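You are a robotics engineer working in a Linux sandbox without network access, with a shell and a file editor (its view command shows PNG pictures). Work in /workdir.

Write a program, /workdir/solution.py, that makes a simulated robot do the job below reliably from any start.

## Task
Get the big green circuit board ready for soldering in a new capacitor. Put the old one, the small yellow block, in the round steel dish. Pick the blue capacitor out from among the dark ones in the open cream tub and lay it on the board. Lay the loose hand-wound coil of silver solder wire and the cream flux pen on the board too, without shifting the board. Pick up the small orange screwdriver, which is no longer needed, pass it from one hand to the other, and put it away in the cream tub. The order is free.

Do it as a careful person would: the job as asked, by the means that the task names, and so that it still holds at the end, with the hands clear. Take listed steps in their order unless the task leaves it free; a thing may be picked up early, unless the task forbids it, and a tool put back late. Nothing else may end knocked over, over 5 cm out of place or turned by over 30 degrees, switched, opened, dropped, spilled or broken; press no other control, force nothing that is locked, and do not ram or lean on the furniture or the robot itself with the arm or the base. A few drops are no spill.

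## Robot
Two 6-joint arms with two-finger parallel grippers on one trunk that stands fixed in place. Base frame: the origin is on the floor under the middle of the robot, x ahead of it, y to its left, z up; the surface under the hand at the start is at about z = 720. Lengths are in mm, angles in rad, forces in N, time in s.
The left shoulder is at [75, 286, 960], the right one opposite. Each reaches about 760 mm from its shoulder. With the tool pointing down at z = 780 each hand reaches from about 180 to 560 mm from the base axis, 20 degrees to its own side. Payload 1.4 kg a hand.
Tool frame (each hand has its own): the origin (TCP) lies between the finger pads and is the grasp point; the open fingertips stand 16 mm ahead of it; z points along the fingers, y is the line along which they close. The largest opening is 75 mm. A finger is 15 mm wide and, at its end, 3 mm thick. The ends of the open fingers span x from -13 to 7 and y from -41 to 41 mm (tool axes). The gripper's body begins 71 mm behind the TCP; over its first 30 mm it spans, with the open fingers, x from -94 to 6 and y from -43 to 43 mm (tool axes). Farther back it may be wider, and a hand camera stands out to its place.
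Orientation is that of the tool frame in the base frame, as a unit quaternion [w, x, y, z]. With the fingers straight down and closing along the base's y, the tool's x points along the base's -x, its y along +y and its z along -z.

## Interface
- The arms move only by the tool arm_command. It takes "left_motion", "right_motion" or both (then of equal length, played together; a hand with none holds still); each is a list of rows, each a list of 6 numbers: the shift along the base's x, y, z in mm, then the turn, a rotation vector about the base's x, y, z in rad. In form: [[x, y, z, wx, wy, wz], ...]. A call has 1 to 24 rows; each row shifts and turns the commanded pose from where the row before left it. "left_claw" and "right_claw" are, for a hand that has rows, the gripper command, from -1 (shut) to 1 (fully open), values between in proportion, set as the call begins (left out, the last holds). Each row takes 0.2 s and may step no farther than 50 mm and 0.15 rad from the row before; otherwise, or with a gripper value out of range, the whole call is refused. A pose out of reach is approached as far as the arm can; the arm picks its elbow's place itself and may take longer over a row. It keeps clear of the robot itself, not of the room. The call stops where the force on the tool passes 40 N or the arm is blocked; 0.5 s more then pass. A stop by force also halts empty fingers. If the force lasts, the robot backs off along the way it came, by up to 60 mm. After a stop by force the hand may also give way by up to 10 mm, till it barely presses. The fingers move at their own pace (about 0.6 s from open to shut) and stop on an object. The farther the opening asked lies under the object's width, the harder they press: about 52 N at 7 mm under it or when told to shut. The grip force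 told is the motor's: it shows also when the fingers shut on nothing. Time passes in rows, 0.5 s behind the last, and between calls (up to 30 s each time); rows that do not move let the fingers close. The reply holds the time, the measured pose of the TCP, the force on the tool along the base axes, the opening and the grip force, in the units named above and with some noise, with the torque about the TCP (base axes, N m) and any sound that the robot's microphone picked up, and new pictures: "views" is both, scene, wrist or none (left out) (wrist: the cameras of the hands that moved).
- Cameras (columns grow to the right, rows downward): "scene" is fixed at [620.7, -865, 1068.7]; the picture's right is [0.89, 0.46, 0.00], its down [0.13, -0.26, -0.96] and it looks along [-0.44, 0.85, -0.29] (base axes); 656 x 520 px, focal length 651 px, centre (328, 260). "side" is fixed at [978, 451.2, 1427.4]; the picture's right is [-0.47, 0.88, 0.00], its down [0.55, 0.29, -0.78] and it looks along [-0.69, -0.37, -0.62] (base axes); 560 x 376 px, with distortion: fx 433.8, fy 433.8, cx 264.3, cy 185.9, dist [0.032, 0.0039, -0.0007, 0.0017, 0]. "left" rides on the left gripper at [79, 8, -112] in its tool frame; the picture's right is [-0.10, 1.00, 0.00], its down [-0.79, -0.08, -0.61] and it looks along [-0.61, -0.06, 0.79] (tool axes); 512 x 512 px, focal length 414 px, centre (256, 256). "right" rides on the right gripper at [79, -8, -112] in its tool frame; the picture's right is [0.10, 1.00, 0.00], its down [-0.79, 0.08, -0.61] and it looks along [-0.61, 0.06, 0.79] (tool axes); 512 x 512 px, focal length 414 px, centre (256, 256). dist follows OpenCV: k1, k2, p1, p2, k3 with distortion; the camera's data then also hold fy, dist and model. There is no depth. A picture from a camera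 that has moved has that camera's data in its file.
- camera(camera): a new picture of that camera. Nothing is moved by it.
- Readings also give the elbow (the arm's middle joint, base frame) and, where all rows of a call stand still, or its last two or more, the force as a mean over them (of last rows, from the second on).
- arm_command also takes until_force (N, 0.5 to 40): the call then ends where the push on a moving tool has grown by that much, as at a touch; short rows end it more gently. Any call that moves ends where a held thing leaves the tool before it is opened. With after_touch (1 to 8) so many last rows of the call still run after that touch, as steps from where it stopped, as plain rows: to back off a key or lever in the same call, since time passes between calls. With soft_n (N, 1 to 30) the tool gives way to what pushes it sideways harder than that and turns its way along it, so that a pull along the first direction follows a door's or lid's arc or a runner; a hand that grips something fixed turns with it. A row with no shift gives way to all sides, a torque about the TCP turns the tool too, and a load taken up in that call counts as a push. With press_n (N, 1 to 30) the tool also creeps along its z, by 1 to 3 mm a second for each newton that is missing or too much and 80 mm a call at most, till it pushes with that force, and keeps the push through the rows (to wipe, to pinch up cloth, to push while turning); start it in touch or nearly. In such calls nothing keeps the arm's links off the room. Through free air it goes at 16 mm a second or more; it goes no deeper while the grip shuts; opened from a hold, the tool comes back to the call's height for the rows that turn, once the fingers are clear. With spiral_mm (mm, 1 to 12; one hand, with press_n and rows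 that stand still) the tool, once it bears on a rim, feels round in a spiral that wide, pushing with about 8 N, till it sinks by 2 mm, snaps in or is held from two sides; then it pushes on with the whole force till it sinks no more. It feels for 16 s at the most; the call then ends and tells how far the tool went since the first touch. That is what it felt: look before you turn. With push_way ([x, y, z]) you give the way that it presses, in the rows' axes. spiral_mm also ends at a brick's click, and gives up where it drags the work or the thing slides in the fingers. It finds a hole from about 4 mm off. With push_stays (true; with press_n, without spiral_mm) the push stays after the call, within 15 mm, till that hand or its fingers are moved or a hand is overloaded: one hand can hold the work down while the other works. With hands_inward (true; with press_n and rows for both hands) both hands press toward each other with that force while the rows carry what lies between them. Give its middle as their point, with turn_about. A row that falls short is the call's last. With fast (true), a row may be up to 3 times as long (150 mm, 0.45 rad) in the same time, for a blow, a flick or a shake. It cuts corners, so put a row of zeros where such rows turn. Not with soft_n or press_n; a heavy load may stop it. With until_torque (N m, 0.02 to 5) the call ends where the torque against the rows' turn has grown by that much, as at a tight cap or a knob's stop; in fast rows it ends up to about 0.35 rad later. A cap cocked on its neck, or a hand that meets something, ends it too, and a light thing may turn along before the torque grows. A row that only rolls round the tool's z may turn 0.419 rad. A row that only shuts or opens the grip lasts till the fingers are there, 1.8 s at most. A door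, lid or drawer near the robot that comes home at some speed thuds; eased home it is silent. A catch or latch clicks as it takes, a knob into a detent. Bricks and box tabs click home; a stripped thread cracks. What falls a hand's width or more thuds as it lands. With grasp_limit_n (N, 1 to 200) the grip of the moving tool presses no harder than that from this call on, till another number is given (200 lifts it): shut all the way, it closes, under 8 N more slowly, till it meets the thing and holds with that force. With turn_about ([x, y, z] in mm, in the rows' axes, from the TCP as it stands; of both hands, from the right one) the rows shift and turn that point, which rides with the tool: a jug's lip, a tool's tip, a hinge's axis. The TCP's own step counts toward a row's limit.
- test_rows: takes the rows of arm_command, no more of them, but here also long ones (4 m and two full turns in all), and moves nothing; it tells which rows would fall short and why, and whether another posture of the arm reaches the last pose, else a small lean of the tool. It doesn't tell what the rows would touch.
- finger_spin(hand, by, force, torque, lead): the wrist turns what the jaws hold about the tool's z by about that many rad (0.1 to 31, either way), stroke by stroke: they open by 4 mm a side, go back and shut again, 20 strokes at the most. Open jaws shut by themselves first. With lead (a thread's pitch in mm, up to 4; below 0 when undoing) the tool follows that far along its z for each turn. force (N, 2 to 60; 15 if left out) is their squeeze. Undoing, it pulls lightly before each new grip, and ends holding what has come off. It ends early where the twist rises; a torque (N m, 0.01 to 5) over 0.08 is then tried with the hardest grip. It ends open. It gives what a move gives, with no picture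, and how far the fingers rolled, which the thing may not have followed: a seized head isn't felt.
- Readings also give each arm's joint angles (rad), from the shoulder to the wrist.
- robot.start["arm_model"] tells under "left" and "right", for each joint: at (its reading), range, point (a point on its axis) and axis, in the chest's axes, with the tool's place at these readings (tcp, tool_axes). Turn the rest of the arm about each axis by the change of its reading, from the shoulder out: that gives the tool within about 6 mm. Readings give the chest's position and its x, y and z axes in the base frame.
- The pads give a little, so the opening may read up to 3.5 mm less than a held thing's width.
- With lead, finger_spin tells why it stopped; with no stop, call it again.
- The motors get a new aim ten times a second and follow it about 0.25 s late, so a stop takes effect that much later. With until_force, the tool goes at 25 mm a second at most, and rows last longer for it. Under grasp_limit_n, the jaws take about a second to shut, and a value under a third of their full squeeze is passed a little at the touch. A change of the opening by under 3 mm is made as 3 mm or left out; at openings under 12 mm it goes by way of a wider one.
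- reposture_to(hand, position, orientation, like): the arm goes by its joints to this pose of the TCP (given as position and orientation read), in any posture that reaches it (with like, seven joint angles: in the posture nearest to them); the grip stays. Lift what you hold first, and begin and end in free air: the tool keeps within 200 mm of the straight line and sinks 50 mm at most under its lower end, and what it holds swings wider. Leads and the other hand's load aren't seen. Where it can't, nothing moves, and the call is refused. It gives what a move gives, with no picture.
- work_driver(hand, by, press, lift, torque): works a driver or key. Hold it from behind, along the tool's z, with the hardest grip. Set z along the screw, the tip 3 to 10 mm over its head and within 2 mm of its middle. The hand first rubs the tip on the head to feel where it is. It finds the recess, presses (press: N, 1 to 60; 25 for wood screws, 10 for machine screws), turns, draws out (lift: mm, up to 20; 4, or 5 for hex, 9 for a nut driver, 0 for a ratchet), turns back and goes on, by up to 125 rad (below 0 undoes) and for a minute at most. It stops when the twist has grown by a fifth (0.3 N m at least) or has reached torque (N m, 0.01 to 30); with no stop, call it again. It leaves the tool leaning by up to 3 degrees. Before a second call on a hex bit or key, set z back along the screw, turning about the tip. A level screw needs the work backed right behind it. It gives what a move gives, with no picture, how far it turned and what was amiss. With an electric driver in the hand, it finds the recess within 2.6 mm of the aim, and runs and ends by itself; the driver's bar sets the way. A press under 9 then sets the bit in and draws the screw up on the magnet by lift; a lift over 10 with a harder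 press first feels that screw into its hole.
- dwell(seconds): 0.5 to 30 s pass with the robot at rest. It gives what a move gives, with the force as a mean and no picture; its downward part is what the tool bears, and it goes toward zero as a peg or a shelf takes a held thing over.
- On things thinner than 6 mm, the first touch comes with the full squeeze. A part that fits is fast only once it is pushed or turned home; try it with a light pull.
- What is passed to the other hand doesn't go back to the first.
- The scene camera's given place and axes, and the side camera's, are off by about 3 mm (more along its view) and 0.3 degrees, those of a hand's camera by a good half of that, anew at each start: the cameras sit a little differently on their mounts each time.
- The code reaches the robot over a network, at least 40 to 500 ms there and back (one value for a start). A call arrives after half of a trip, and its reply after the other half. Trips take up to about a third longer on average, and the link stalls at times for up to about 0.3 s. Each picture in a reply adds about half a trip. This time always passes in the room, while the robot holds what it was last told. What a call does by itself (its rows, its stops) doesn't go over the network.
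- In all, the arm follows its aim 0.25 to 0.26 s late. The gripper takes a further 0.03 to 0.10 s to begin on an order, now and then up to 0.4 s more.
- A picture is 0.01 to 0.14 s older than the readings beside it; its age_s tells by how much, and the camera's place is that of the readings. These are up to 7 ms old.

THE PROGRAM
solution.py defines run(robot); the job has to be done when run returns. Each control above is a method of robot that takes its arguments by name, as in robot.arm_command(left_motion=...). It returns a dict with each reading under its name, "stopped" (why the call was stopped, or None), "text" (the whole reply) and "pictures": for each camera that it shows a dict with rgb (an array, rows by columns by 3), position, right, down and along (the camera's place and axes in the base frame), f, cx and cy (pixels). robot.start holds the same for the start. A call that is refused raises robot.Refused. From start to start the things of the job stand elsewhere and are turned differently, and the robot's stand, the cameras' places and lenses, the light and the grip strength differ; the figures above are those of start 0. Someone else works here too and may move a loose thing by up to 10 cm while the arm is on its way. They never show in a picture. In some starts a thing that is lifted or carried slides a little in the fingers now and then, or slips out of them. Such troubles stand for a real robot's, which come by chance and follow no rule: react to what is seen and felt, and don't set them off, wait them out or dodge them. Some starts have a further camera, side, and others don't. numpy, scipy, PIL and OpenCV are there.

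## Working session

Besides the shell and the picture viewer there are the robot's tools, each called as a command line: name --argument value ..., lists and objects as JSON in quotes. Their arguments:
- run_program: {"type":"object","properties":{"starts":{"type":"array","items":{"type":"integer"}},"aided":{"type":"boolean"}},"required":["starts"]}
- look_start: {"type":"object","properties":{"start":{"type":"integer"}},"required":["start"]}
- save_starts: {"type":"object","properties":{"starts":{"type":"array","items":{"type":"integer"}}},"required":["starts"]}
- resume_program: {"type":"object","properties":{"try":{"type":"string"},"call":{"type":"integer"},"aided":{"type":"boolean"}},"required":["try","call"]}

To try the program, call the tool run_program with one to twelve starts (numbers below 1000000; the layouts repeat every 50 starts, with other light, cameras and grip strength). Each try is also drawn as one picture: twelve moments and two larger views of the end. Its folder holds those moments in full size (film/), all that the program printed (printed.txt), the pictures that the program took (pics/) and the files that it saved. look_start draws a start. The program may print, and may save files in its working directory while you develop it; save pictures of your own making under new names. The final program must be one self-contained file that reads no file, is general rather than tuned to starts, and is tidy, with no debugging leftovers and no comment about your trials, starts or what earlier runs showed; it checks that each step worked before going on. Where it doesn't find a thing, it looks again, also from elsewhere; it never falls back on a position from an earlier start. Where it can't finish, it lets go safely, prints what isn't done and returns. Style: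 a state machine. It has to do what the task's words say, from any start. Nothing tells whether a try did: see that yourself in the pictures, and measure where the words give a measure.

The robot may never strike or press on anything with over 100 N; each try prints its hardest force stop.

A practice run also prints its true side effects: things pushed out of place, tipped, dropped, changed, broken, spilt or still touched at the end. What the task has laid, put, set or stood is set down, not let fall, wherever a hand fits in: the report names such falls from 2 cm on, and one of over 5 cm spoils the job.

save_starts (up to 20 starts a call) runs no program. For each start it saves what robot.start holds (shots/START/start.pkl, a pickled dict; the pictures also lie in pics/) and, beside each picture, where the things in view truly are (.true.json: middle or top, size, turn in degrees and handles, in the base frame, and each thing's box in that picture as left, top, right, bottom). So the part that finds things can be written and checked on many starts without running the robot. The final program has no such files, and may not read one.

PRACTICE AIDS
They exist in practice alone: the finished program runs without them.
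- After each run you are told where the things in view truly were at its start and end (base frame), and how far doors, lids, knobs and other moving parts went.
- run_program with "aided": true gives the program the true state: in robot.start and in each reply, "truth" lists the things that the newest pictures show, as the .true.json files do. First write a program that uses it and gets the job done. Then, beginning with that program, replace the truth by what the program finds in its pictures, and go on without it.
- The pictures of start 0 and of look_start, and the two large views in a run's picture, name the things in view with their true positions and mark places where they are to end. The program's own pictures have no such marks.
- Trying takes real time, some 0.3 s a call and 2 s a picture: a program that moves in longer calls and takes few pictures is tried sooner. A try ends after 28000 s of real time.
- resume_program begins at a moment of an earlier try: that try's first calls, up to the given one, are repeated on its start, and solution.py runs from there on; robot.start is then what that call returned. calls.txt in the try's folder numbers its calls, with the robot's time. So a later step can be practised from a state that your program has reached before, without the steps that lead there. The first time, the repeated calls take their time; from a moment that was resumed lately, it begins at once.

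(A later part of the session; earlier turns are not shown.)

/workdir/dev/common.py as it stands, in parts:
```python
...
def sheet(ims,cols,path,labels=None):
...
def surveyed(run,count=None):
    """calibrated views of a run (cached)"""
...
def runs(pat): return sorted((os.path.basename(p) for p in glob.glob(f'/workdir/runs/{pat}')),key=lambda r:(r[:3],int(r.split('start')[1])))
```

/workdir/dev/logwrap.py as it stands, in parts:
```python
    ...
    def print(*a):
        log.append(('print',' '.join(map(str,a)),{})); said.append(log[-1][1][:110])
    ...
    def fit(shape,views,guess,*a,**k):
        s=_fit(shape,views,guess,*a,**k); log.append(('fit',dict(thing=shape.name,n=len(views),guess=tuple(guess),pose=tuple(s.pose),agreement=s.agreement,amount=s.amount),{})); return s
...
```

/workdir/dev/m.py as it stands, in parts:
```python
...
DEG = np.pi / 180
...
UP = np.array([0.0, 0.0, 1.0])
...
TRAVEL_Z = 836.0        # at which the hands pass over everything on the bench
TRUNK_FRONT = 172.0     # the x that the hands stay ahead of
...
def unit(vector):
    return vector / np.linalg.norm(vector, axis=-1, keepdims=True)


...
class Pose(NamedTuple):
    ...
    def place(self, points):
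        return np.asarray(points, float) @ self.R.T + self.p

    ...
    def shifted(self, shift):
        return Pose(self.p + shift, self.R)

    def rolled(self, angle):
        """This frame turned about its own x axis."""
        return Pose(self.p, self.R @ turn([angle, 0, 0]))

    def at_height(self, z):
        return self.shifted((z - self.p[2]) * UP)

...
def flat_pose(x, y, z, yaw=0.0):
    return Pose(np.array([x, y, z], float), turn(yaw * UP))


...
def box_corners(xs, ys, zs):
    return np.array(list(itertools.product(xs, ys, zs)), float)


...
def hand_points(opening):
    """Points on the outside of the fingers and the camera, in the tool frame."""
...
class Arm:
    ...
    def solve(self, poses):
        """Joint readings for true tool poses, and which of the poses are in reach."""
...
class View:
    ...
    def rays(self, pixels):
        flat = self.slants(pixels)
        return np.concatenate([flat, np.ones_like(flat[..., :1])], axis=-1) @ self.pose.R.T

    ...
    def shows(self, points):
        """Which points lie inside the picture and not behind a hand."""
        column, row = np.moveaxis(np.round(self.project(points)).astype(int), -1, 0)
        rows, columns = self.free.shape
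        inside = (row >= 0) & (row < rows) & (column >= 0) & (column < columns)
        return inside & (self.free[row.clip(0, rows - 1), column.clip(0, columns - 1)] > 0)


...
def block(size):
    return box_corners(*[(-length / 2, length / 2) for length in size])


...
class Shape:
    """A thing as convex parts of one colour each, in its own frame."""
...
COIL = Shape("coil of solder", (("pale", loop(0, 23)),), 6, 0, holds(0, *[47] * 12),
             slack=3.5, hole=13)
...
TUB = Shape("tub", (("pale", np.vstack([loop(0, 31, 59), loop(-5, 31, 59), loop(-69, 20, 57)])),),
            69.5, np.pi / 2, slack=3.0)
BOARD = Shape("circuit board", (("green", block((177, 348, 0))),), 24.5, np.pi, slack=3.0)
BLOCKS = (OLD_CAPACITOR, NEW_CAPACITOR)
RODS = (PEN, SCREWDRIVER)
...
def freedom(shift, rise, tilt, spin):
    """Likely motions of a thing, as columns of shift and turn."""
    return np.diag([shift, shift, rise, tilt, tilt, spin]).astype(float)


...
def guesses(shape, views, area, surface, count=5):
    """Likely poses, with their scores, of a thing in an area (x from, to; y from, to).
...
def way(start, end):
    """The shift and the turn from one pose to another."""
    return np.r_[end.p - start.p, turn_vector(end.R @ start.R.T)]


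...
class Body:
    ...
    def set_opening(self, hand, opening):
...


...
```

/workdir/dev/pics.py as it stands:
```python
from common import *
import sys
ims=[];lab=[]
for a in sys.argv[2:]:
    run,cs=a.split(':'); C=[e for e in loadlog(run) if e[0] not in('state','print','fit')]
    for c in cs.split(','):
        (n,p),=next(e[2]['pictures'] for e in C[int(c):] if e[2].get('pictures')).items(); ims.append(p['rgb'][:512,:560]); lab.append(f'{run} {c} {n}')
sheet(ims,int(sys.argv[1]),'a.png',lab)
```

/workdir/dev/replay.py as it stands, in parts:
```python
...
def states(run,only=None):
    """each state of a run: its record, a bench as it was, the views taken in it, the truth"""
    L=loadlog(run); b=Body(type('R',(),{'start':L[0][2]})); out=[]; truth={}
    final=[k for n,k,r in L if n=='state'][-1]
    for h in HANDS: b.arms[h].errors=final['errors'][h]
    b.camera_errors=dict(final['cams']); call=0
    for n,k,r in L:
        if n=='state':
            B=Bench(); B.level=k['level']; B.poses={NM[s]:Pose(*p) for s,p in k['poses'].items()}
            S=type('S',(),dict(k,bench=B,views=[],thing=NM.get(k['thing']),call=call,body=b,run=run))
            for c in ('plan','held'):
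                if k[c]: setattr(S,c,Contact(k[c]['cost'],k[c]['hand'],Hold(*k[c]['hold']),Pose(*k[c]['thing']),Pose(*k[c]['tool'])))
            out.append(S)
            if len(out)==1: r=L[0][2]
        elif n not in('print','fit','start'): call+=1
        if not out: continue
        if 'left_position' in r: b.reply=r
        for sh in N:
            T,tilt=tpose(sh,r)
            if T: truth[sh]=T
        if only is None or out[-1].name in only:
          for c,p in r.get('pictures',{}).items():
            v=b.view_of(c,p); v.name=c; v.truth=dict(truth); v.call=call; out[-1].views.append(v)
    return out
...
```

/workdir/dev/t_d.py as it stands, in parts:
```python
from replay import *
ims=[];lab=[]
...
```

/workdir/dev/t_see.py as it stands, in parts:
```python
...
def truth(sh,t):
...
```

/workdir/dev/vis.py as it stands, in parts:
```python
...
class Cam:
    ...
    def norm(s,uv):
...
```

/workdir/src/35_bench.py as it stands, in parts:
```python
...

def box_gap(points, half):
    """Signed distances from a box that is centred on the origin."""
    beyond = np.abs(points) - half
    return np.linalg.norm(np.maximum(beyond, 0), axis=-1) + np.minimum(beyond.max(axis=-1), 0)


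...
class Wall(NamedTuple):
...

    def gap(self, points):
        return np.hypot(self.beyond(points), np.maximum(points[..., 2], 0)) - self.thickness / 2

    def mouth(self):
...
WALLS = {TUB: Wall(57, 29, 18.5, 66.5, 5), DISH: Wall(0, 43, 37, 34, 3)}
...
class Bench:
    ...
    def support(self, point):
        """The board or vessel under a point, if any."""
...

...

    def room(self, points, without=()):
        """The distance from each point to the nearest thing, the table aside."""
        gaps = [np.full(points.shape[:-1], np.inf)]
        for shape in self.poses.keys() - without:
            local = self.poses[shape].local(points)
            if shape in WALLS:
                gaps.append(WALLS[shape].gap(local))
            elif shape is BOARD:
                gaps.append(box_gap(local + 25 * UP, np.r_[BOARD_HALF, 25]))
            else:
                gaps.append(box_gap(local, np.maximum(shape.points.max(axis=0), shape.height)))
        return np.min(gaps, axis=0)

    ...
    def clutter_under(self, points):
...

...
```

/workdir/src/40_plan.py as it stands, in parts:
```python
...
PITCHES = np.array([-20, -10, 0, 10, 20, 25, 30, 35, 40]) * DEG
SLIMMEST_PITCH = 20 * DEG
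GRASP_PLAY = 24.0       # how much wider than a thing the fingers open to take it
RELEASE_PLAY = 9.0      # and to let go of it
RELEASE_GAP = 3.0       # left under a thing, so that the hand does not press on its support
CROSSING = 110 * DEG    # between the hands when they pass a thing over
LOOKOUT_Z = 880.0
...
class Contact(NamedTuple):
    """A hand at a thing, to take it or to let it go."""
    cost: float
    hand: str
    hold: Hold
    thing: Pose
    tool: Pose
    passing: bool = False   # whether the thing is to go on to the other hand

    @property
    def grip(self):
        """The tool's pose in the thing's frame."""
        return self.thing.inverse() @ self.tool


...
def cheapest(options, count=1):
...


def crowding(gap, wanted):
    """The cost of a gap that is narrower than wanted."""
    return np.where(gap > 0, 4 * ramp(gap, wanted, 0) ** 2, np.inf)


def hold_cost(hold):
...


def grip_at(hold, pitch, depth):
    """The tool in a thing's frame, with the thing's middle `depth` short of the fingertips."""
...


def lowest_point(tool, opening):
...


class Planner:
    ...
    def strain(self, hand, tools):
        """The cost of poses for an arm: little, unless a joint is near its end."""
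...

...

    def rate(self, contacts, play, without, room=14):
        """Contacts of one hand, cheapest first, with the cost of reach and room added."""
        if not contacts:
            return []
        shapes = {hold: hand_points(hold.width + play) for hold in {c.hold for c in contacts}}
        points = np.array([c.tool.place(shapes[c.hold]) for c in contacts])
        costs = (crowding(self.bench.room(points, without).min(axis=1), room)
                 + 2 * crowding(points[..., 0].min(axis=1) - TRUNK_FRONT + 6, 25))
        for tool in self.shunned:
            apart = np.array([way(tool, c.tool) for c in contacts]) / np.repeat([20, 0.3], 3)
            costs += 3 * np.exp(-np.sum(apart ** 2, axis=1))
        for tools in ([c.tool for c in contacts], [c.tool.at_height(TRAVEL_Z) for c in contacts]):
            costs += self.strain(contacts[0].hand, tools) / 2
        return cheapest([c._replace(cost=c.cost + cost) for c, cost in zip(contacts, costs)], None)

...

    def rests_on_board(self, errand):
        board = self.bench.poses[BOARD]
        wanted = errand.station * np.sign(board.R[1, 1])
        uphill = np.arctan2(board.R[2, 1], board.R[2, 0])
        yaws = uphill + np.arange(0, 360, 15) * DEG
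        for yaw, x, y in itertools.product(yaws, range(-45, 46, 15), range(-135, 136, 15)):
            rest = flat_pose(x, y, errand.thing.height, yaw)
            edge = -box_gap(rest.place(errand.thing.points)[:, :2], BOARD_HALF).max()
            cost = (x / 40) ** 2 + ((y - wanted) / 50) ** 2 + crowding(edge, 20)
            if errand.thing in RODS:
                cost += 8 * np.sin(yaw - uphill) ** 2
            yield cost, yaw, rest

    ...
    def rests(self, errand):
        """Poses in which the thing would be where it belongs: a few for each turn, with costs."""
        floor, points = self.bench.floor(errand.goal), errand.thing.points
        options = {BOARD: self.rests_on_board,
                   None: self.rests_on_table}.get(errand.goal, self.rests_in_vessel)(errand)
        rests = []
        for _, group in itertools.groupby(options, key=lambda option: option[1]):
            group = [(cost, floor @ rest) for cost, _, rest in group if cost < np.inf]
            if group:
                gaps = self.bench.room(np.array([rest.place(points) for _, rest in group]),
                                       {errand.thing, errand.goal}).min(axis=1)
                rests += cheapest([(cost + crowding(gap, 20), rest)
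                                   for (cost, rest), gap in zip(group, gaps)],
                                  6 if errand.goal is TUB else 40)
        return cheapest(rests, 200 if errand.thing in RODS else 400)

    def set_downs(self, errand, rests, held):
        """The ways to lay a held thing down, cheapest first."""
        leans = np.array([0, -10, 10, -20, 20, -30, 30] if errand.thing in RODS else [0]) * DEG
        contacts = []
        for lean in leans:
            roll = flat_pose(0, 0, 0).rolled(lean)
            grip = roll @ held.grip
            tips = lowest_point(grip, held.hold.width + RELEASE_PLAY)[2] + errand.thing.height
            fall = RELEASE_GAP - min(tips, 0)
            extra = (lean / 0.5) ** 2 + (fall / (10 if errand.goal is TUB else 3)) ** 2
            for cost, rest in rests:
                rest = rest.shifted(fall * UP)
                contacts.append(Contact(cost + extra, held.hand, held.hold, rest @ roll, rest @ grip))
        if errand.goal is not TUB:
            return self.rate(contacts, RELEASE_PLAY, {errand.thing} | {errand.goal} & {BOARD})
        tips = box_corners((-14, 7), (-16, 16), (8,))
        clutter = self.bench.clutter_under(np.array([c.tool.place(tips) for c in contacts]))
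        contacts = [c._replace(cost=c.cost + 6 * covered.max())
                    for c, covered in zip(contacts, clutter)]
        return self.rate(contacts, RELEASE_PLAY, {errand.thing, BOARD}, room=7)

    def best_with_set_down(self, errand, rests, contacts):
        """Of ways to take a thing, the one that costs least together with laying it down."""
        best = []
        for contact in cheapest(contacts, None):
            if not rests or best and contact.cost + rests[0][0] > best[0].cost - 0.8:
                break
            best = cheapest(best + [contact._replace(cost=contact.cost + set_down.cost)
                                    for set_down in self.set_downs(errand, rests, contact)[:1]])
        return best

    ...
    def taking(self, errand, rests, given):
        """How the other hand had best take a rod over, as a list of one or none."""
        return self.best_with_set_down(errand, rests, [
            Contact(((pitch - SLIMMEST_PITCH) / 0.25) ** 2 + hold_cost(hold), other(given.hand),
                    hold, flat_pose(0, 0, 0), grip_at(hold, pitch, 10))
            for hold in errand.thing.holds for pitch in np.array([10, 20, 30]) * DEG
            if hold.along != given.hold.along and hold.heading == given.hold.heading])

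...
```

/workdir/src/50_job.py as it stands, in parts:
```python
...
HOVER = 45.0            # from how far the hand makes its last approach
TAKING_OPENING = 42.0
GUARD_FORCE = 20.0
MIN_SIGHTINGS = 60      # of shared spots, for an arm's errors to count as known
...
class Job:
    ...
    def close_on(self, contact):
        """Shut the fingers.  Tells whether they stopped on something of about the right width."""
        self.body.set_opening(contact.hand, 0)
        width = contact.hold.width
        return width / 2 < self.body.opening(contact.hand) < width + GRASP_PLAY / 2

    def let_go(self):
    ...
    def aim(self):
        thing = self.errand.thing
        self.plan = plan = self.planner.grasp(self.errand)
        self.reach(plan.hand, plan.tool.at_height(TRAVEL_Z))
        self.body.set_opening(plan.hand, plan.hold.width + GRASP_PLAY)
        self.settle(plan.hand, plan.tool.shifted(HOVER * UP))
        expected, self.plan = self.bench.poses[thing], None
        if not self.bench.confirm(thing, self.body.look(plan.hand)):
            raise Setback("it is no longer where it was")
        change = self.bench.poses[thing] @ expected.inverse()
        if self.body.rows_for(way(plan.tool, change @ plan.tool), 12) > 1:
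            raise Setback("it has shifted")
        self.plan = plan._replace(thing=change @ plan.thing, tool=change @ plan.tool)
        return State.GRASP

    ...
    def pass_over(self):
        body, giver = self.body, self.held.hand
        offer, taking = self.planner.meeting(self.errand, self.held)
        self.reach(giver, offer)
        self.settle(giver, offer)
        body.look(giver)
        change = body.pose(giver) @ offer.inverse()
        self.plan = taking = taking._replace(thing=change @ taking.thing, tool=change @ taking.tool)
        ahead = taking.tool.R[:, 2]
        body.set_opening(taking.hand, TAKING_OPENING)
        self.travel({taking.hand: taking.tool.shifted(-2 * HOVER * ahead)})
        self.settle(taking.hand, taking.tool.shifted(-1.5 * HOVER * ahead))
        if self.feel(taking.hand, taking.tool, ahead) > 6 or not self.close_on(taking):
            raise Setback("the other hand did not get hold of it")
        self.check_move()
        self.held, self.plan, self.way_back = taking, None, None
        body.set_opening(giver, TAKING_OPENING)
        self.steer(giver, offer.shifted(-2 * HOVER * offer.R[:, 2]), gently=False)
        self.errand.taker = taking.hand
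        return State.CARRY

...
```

View /workdir/dev/a.png

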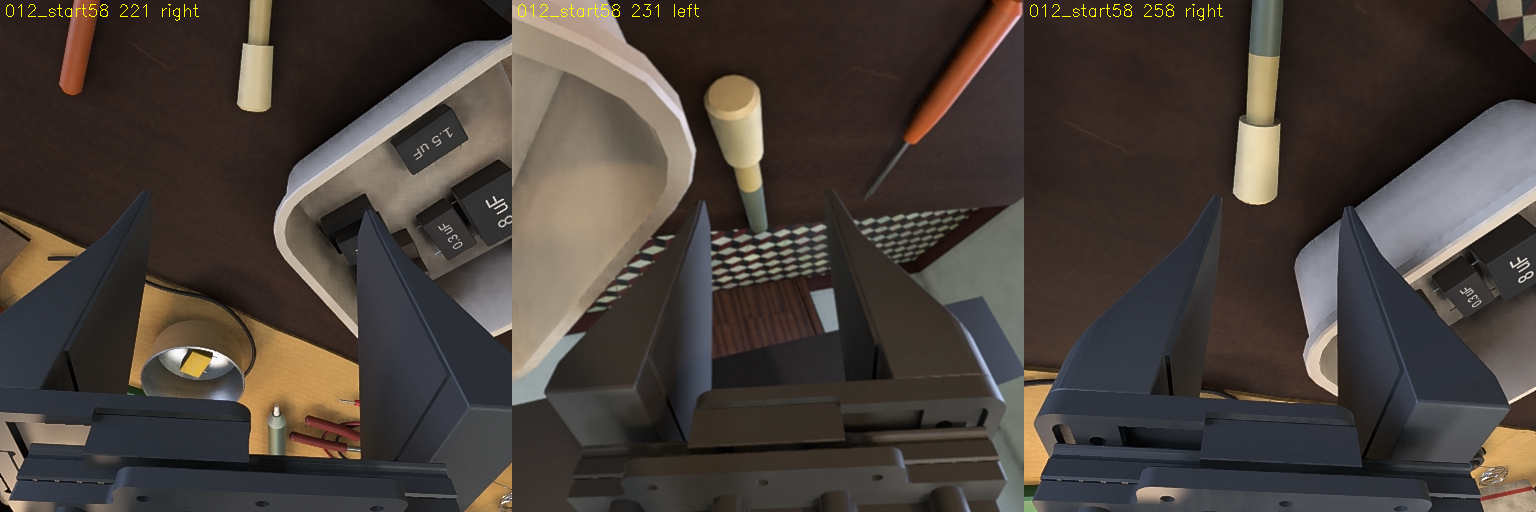

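```bash
cd /workdir; python - <<'E'
p='src/35_bench.py'; s=open(p).read()
s=s.replace('''    def gap(self, points):
        return np.hypot(self.beyond(points), np.maximum(points[..., 2], 0)) - self.thickness / 2
''','''    def gap(self, points, within):
        """Signed distances from the wall for points that come down within it or outside it."""
        across = -self.beyond(points) if within else self.beyond(points * [1, 1, 0])
        return corner_gap(np.stack([across - self.thickness / 2, points[..., 2]], axis=-1))
''')
s=s.replace('''def box_gap(points, half):
    """Signed distances from a box that is centred on the origin."""
    beyond = np.abs(points) - half
    return np.linalg.norm(np.maximum(beyond, 0), axis=-1) + np.minimum(beyond.max(axis=-1), 0)
''','''def corner_gap(beyond):
    """Signed distances from a square corner, given the distances beyond its faces."""
    return np.linalg.norm(np.maximum(beyond, 0), axis=-1) + np.minimum(beyond.max(axis=-1), 0)


def box_gap(points, half):
    """Signed distances from a box that is centred on the origin."""
    return corner_gap(np.abs(points) - half)
''')
s=s.replace('''    def room(self, points, without=()):
        """The distance from each point to the nearest thing, the table aside."""
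        gaps = [np.full(points.shape[:-1], np.inf)]
        for shape in self.poses.keys() - without:
            local = self.poses[shape].local(points)
            if shape in WALLS:
                gaps.append(WALLS[shape].gap(local))
''','''    def room(self, points, thing, support):
        """The distance from each point to whatever is in the way of a thing on its support."""
        gaps = [np.full(points.shape[:-1], np.inf)]
        for shape in self.poses.keys() - {thing} - ({support} & {BOARD}):
            local = self.poses[shape].local(points)
            if shape in WALLS:
                gaps.append(WALLS[shape].gap(local, shape is support))
''')
open(p,'w').write(s)
p='src/40_plan.py'; s=open(p).read()
s=s.replace('''    tool: Pose
    passing''','''    tool: Pose
    opening: float
    passing''')
a=s.index('    def rate(self'); b=s.index('    def rests_on_board')
s=s[:a]+'''    def rate(self, contacts, thing, support, room=14):
        """Contacts of one hand, cheapest first, with the cost of room and reach added."""
        if not contacts:
            return []
        shapes = {opening: hand_points(opening) for opening in {c.opening for c in contacts}}
        points = np.array([c.tool.place(shapes[c.opening]) for c in contacts])
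        gaps = self.bench.room(points, thing, support).min(axis=1)
        costs = (2.5 * crowding(gaps + 5, room + 5)
                 + 2.5 * crowding(points[..., 0].min(axis=1) - TRUNK_FRONT + 6, 25))
        for tool in self.shunned:
            apart = np.array([way(tool, c.tool) for c in contacts]) / np.repeat([20, 0.3], 3)
            costs += 3 * np.exp(-np.sum(apart ** 2, axis=1))
        contacts = dearer(contacts, costs)
        for z in (TRAVEL_Z, None):
            if contacts:
                tools = [c.tool.at_height(z) if z else c.tool for c in contacts]
                contacts = dearer(contacts, self.strain(contacts[0].hand, tools) / 2)
        return contacts

    def grasps(self, thing, hand):
        pose = self.bench.poses[thing]
        tips = pose.p[2] - thing.height + (3 if thing in BLOCKS else 0)
        leans = np.array([0, -8, 8, -15, 15] if thing in RODS else [0]) * DEG
        contacts = []
        for hold, pitch, lean, play in itertools.product(thing.holds, PITCHES, leans, GRASP_PLAYS):
            frame, opening = pose.rolled(lean), hold.width + play
            heights = [lowest_point(frame @ grip_at(hold, pitch, depth), opening)[2]
                       for depth in (30, -10)]
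            tool = frame @ grip_at(hold, pitch, np.interp(tips, heights, (30, -10)))
            cost = (((pitch - SLIMMEST_PITCH) / 0.4) ** 2 + (lean / 0.1) ** 2 + hold_cost(hold)
                    + (GRASP_PLAYS[0] - play) / 5 + (1 - tool.R[1, 1]) * (4 if thing is COIL else 0.3))
            contacts.append(Contact(cost, hand, hold, frame, tool, opening))
        return self.rate(contacts, thing, self.bench.support(pose.p))

'''+s[b:]
s=s.replace('''GRASP_PLAY = 24.0       # how much''','''GRASP_PLAYS = (24, 15)  # how much''').replace('''CROSSING =''','''TAKING_OPENING = 42.0
CROSSING =''')
s=s.replace('''def crowding(''','''def dearer(contacts, costs):
    """The contacts with costs added, cheapest first."""
    return cheapest([c._replace(cost=c.cost + cost) for c, cost in zip(contacts, costs)], None)


def crowding(''')
s=s.replace("{errand.thing, errand.goal}).min(axis=1)","errand.thing, errand.goal).min(axis=1)")
a=s.index('    def set_downs(self'); b=s.index('    def best_with_set_down')
s=s[:a]+'''    def set_downs(self, errand, rests, held):
        """The ways to lay a held thing down, cheapest first."""
        leans = np.array([0, -10, 10, -20, 20, -30, 30] if errand.thing in RODS else [0]) * DEG
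        opening, contacts = held.hold.width + RELEASE_PLAY, []
        for lean in leans:
            roll = flat_pose(0, 0, 0).rolled(lean)
            grip = roll @ held.grip
            fall = RELEASE_GAP - min(lowest_point(grip, opening)[2] + errand.thing.height, 0)
            extra = (lean / 0.5) ** 2 + (fall / (10 if errand.goal is TUB else 4)) ** 2
            for cost, rest in rests:
                rest = rest.shifted(fall * UP)
                contacts.append(Contact(cost + extra, held.hand, held.hold, rest @ roll, rest @ grip,
                                        opening))
        if errand.goal is TUB and contacts:
            tips = box_corners((-14, 7), (-16, 16), (8,))
            clutter = self.bench.clutter_under(np.array([c.tool.place(tips) for c in contacts]))
            contacts = dearer(contacts, 6 * clutter.max(axis=1))
        return self.rate(contacts, errand.thing, errand.goal, 8 if errand.goal is TUB else 14)

'''+s[b:]
s=s.replace("hold, flat_pose(0, 0, 0), grip_at(hold, pitch, 10))","hold, flat_pose(0, 0, 0), grip_at(hold, pitch, 10), TAKING_OPENING)")
open(p,'w').write(s)
p='src/50_job.py'; s=open(p).read()
s=s.replace("TAKING_OPENING = 42.0\n","").replace("plan.hold.width + GRASP_PLAY","plan.opening")
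s=s.replace('''        width = contact.hold.width
        return width / 2 < self.body.opening(contact.hand) < width + GRASP_PLAY / 2
''','''        return contact.hold.width / 2 < self.body.opening(contact.hand) < contact.hold.width + 12
''').replace("body.set_opening(taking.hand, TAKING_OPENING)","body.set_opening(taking.hand, taking.opening)")
open(p,'w').write(s)
E
sed -i "s/Pose(\*k\[c\]\['tool'\])))/Pose(*k[c]['tool']),40))/" dev/replay.py; sh dev/mk.sh; cd dev; python t_d.py '01[02]*' aim blu 120; cp a.png b.png; python tr.py 012_start31 200 244 | grep "fit scr\|fit tub\|==" | cut -c1-70 | head -30;  python pics.py 3 012_start31:206,210,212
```

```text
== check screwdriver (275 -142 743)
   fit screwdriver 1 (261.6 -90.2 739.1) 104 0.55 0.12
   fit screwdriver 1 (265.8 -122.7 739.4) 12 0.29 0.18
== recover screwdriver None
== choose screwdriver None
== find screwdriver None
   fit tub 3 (315.1 -84.0 788.4) 16 0.97 1.54
   fit tub 3 (581.2 205.4 788.7) 41 0.37 0.19
   fit tub 3 (507.6 155.3 787.5) 33 0.07 0.06
   fit tub 3 (291.2 138.9 785.7) 3 0.13 0.15
   fit tub 3 (286.9 207.0 782.7) 3 0.24 0.21
   fit tub 3 (315.0 -84.0 788.4) 16 0.97 1.54
   fit screwdriver 3 (323.9 219.0 758.9) 82 0.28 0.23
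   fit screwdriver 3 (153.6 421.6 723.9) -2 0.48 0.25
   fit screwdriver 3 (188.0 420.8 723.8) 178 0.41 0.20
   fit screwdriver 3 (334.4 293.5 752.4) -98 0.33 0.23
   fit screwdriver 3 (229.2 420.6 723.7) 179 0.48 0.26
   fit screwdriver 3 (277.5 -131.1 735.3) -61 0.32 0.50
   fit screwdriver 3 (265.2 -113.4 734.6) -79 0.26 0.46
   fit screwdriver 17 (323.9 223.0 757.9) 81 0.24 0.86
   fit screwdriver 17 (454.4 654.8 723.9) -90 0.34 0.17
   fit screwdriver 17 (455.0 590.5 724.1) 92 0.06 0.14
   fit screwdriver 17 (348.6 220.1 758.6) -129 0.24 0.84
   fit screwdriver 17 (423.4 578.9 723.3) 92 0.09 0.19
   fit screwdriver 17 (527.5 -229.4 732.3) 94 0.00 0.00
   fit screwdriver 17 (281.6 -147.4 725.6) -68 0.48 1.83
   fit screwdriver 17 (260.2 -94.2 730.1) 110 0.55 2.40
   fit screwdriver 18 (259.1 -94.7 731.6) 111 0.02 0.10
   fit screwdriver 17 (260.3 -94.2 729.9) 110 0.55 2.39
== choose screwdriver None
```

View /workdir/dev/b.png

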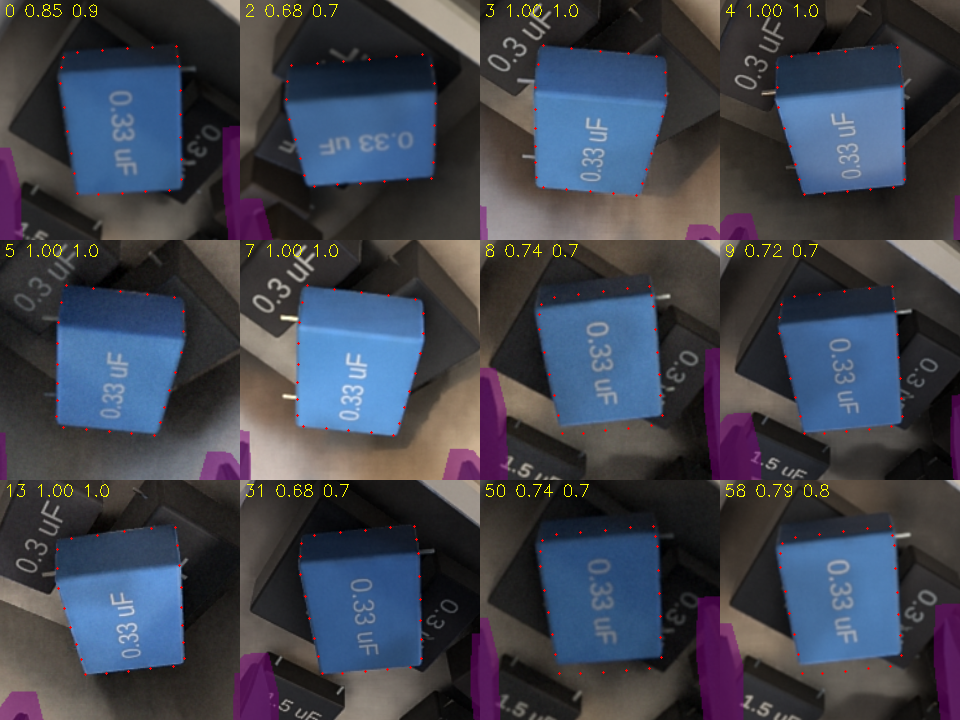

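View /workdir/dev/a.png

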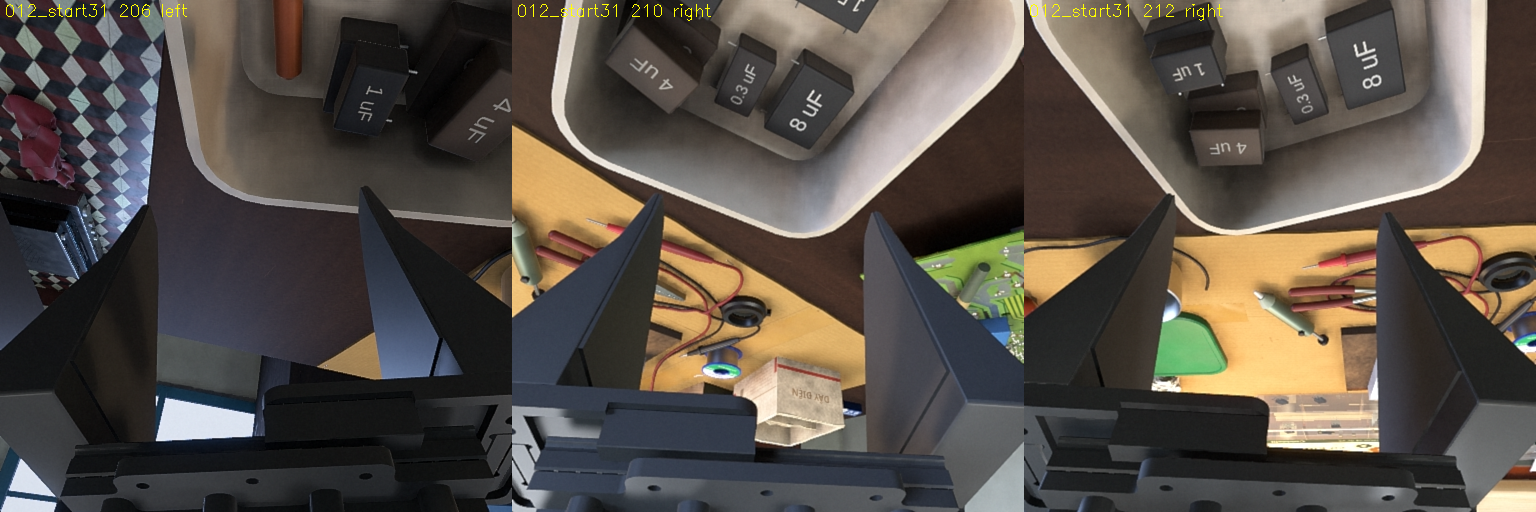

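```bash
cd /workdir/dev; python - <<'E'
from replay import *
b,V,t=surveyed('012_start50',18)
c=np.array([620,365,790.])
ims=[];lab=[]
for k,v in enumerate(V):
    if v.shows(c):
        ims.append(v.rgb[:400,:560] if v.name!='scene' else v.rgb[:400,96:]); lab.append('%d %s'%(k,v.name))
sheet(ims[:6],3,'a.png',lab); print(lab)
E
```

```text
['0 scene', '3 side', '12 left', '14 left', '15 right']
```

View /workdir/dev/a.png

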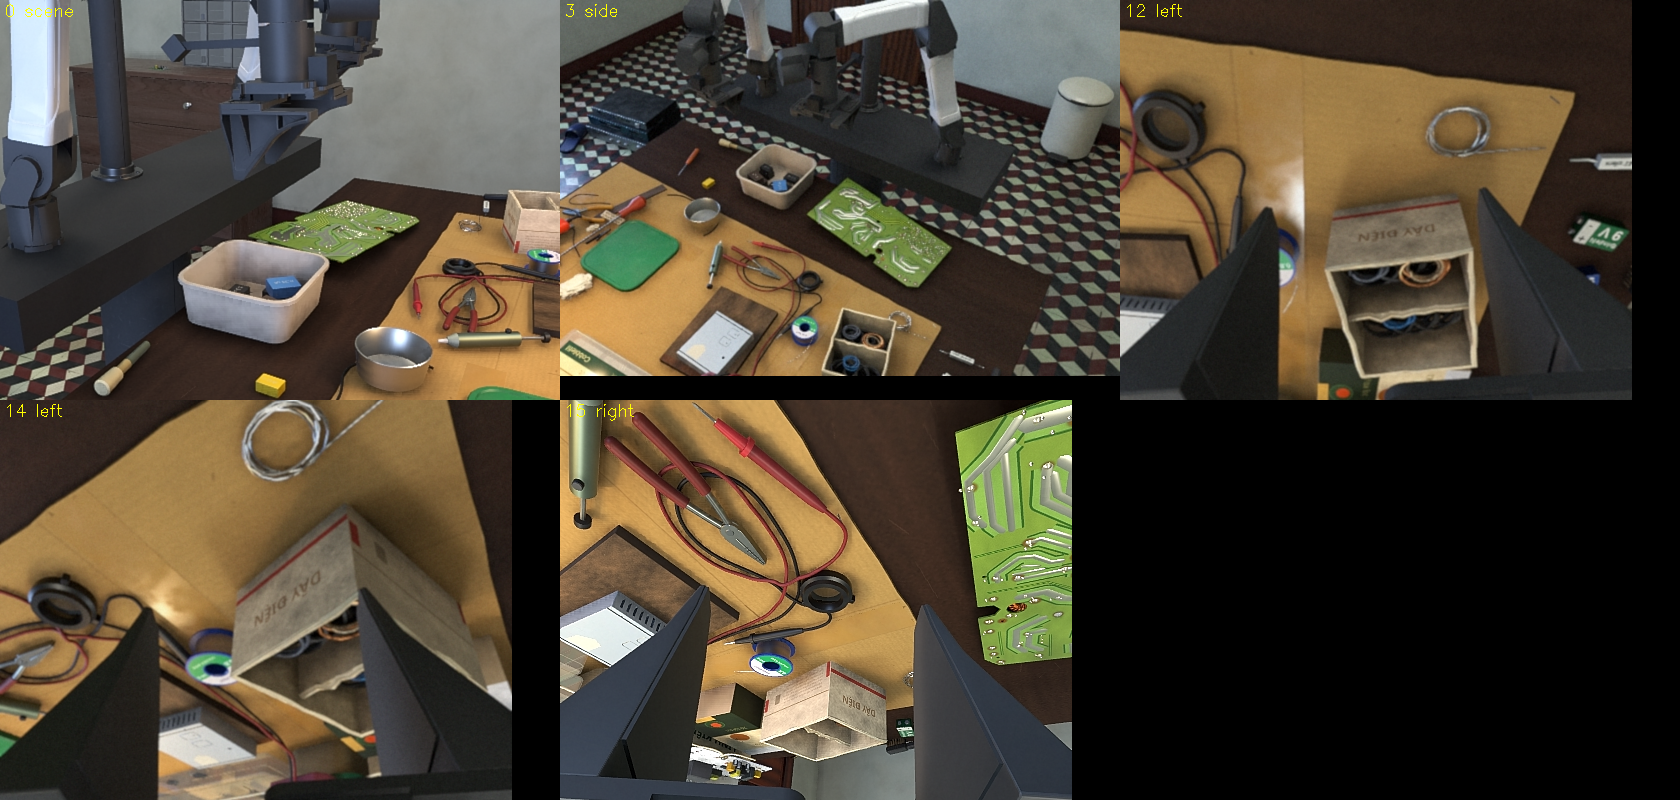

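```bash
cd /workdir/dev; cat > t_h.py <<'E'
from replay import *
b,V,t=surveyed('012_start50',18)
def tri(*obs):
    A=np.zeros((3,3));y=np.zeros(3)
    for k,px in obs:
        d=unit(V[k].rays(np.array(px,float))); M=np.eye(3)-np.outer(d,d); A+=M; y+=M@V[k].pose.p
    return np.linalg.solve(A,y)
print(tri((12,(206,268)),(15,(270,322)),(14,(232,277))),tri((12,(353,252)),(15,(326,339))),tri((12,(233,379)),(15,(203,342))),tri((12,(214,218)),(15,(268,262)),(14,(237,188))),tri((12,(336,194)),(14,(349,105))))
CARTON=Shape('carton',(('pale',block((112,100,92))),),50,np.pi,slack=4)
from t_see import truth
for run in runs('007*')+runs('01[02]*'):
    b,V,t=surveyed(run,18); out=[]
    for g,sc in guesses(CARTON,V,(400,820,-680,680),lambda _:720,count=3):
        s=fit(CARTON,V,g,freedom(25,3,0,.3),(20,20,12,12,8,5,4)); out.append((round(float(sc),2),round(s.agreement,2),round(s.amount,1),(s.pose.p-truth(COIL,t).p*[1,1,0]).astype(int).tolist(),int(s.pose.yaw/DEG)))
    print(run,*[' '.join(map(str,o)) for o in out],sep=' | ')
E
python t_h.py
```

```text
[579.5 309.  806.2] [553.2 417.5 797.6] [710.3 339.7 808.8] [585.4 307.1 720. ] [552.5 415.8 719.7]
007_start0 | 0.52 0.12 0.6 [39, -572, 775] 168 | 0.47 0.19 0.3 [255, 16, 769] 8 | 0.41 0.25 1.1 [66, -32, 772] 93
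007_start1 | 0.54 0.08 0.4 [0, -577, 772] 51 | 0.44 0.45 1.1 [269, -266, 771] -1 | 0.42 0.23 0.4 [245, 35, 766] 14
007_start2 | 0.54 0.06 0.2 [-16, -555, 774] 26 | 0.4 0.27 1.0 [63, -10, 760] 108 | 0.33 0.19 1.0 [-173, -418, 752] 158
007_start4 | 0.52 0.13 0.6 [15, -578, 774] 42 | 0.47 0.45 0.5 [270, -202, 773] -1 | 0.42 0.32 0.3 [274, -188, 771] -7
007_start5 | 0.59 0.13 0.5 [42, -572, 769] 60 | 0.39 0.24 1.1 [58, -49, 768] 90 | 0.38 0.17 0.5 [247, -1, 768] 99
007_start8 | 0.58 0.12 0.5 [60, -539, 769] 163 | 0.53 0.39 0.4 [263, 55, 772] 27 | 0.4 0.26 0.9 [112, 8, 760] 109
007_start11 | 0.54 0.1 0.3 [23, -484, 772] 37 | 0.45 0.46 0.2 [150, -930, 770] 88 | 0.41 0.14 0.1 [98, 322, 770] -1
007_start13 | 0.54 0.2 0.8 [16, -630, 772] 53 | 0.4 0.22 0.4 [248, 46, 768] 100 | 0.37 0.04 0.1 [235, 158, 770] -19
007_start14 | 0.56 0.1 0.4 [22, -461, 771] 32 | 0.42 0.25 0.8 [79, 82, 763] 109 | 0.39 0.09 0.2 [-15, -863, 770] 95
007_start19 | 0.51 0.13 0.5 [2, -614, 777] 128 | 0.47 0.25 0.5 [261, 3, 769] 102 | 0.43 0.27 1.2 [85, -38, 761] 106
010_start0 | 0.53 0.15 0.7 [40, -572, 775] 170 | 0.45 0.26 0.4 [256, 15, 769] 9 | 0.4 0.27 1.2 [65, -34, 773] 93
010_start2 | 0.54 0.05 0.2 [22, -538, 771] 44 | 0.4 0.25 1.0 [65, -12, 761] 111 | 0.33 0.25 1.2 [-177, -416, 751] 164
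010_start3 | 0.53 0.2 0.9 [59, -580, 777] 166 | 0.42 0.23 0.5 [267, 11, 768] 103 | 0.4 0.32 0.9 [298, -313, 763] -1
010_start4 | 0.52 0.13 0.5 [16, -576, 774] 41 | 0.47 0.51 0.6 [271, -205, 773] 0 | 0.42 0.38 0.4 [273, -205, 771] -2
010_start5 | 0.59 0.27 1.2 [55, -552, 769] 48 | 0.4 0.24 1.1 [59, -47, 769] 90 | 0.38 0.18 0.5 [246, 2, 771] 95
010_start7 | 0.54 0.2 0.9 [57, -505, 772] 81 | 0.45 0.41 0.5 [293, -187, 767] 107 | 0.43 0.14 0.2 [145, 235, 770] 92
010_start8 | 0.59 0.13 0.6 [67, -539, 772] 165 | 0.51 0.36 0.4 [270, 48, 770] 102 | 0.41 0.27 0.9 [115, 6, 761] 111
010_start9 | 0.59 0.16 0.5 [34, -468, 770] 75 | 0.41 0.35 1.6 [55, 46, 766] 107 | 0.35 0.13 0.2 [13, -934, 770] 92
012_start13 | 0.53 0.18 0.7 [24, -628, 770] 141 | 0.38 0.28 0.6 [247, 46, 768] 100 | 0.38 0.04 0.1 [243, 184, 770] 93
012_start31 | 0.53 0.14 0.6 [2, -550, 773] 77 | 0.45 0.26 0.3 [254, 66, 771] -14 | 0.4 0.13 0.2 [104, 248, 769] 106
012_start50 | 0.53 0.08 0.3 [3, -591, 770] 117 | 0.43 0.23 0.3 [272, 21, 767] -2 | 0.4 0.24 1.1 [69, -32, 769] 94
012_start58 | 0.53 0.18 0.9 [59, -528, 773] 178 | 0.42 0.25 1.0 [92, 4, 760] 109 | 0.41 0.33 0.5 [257, 54, 767] 26
```

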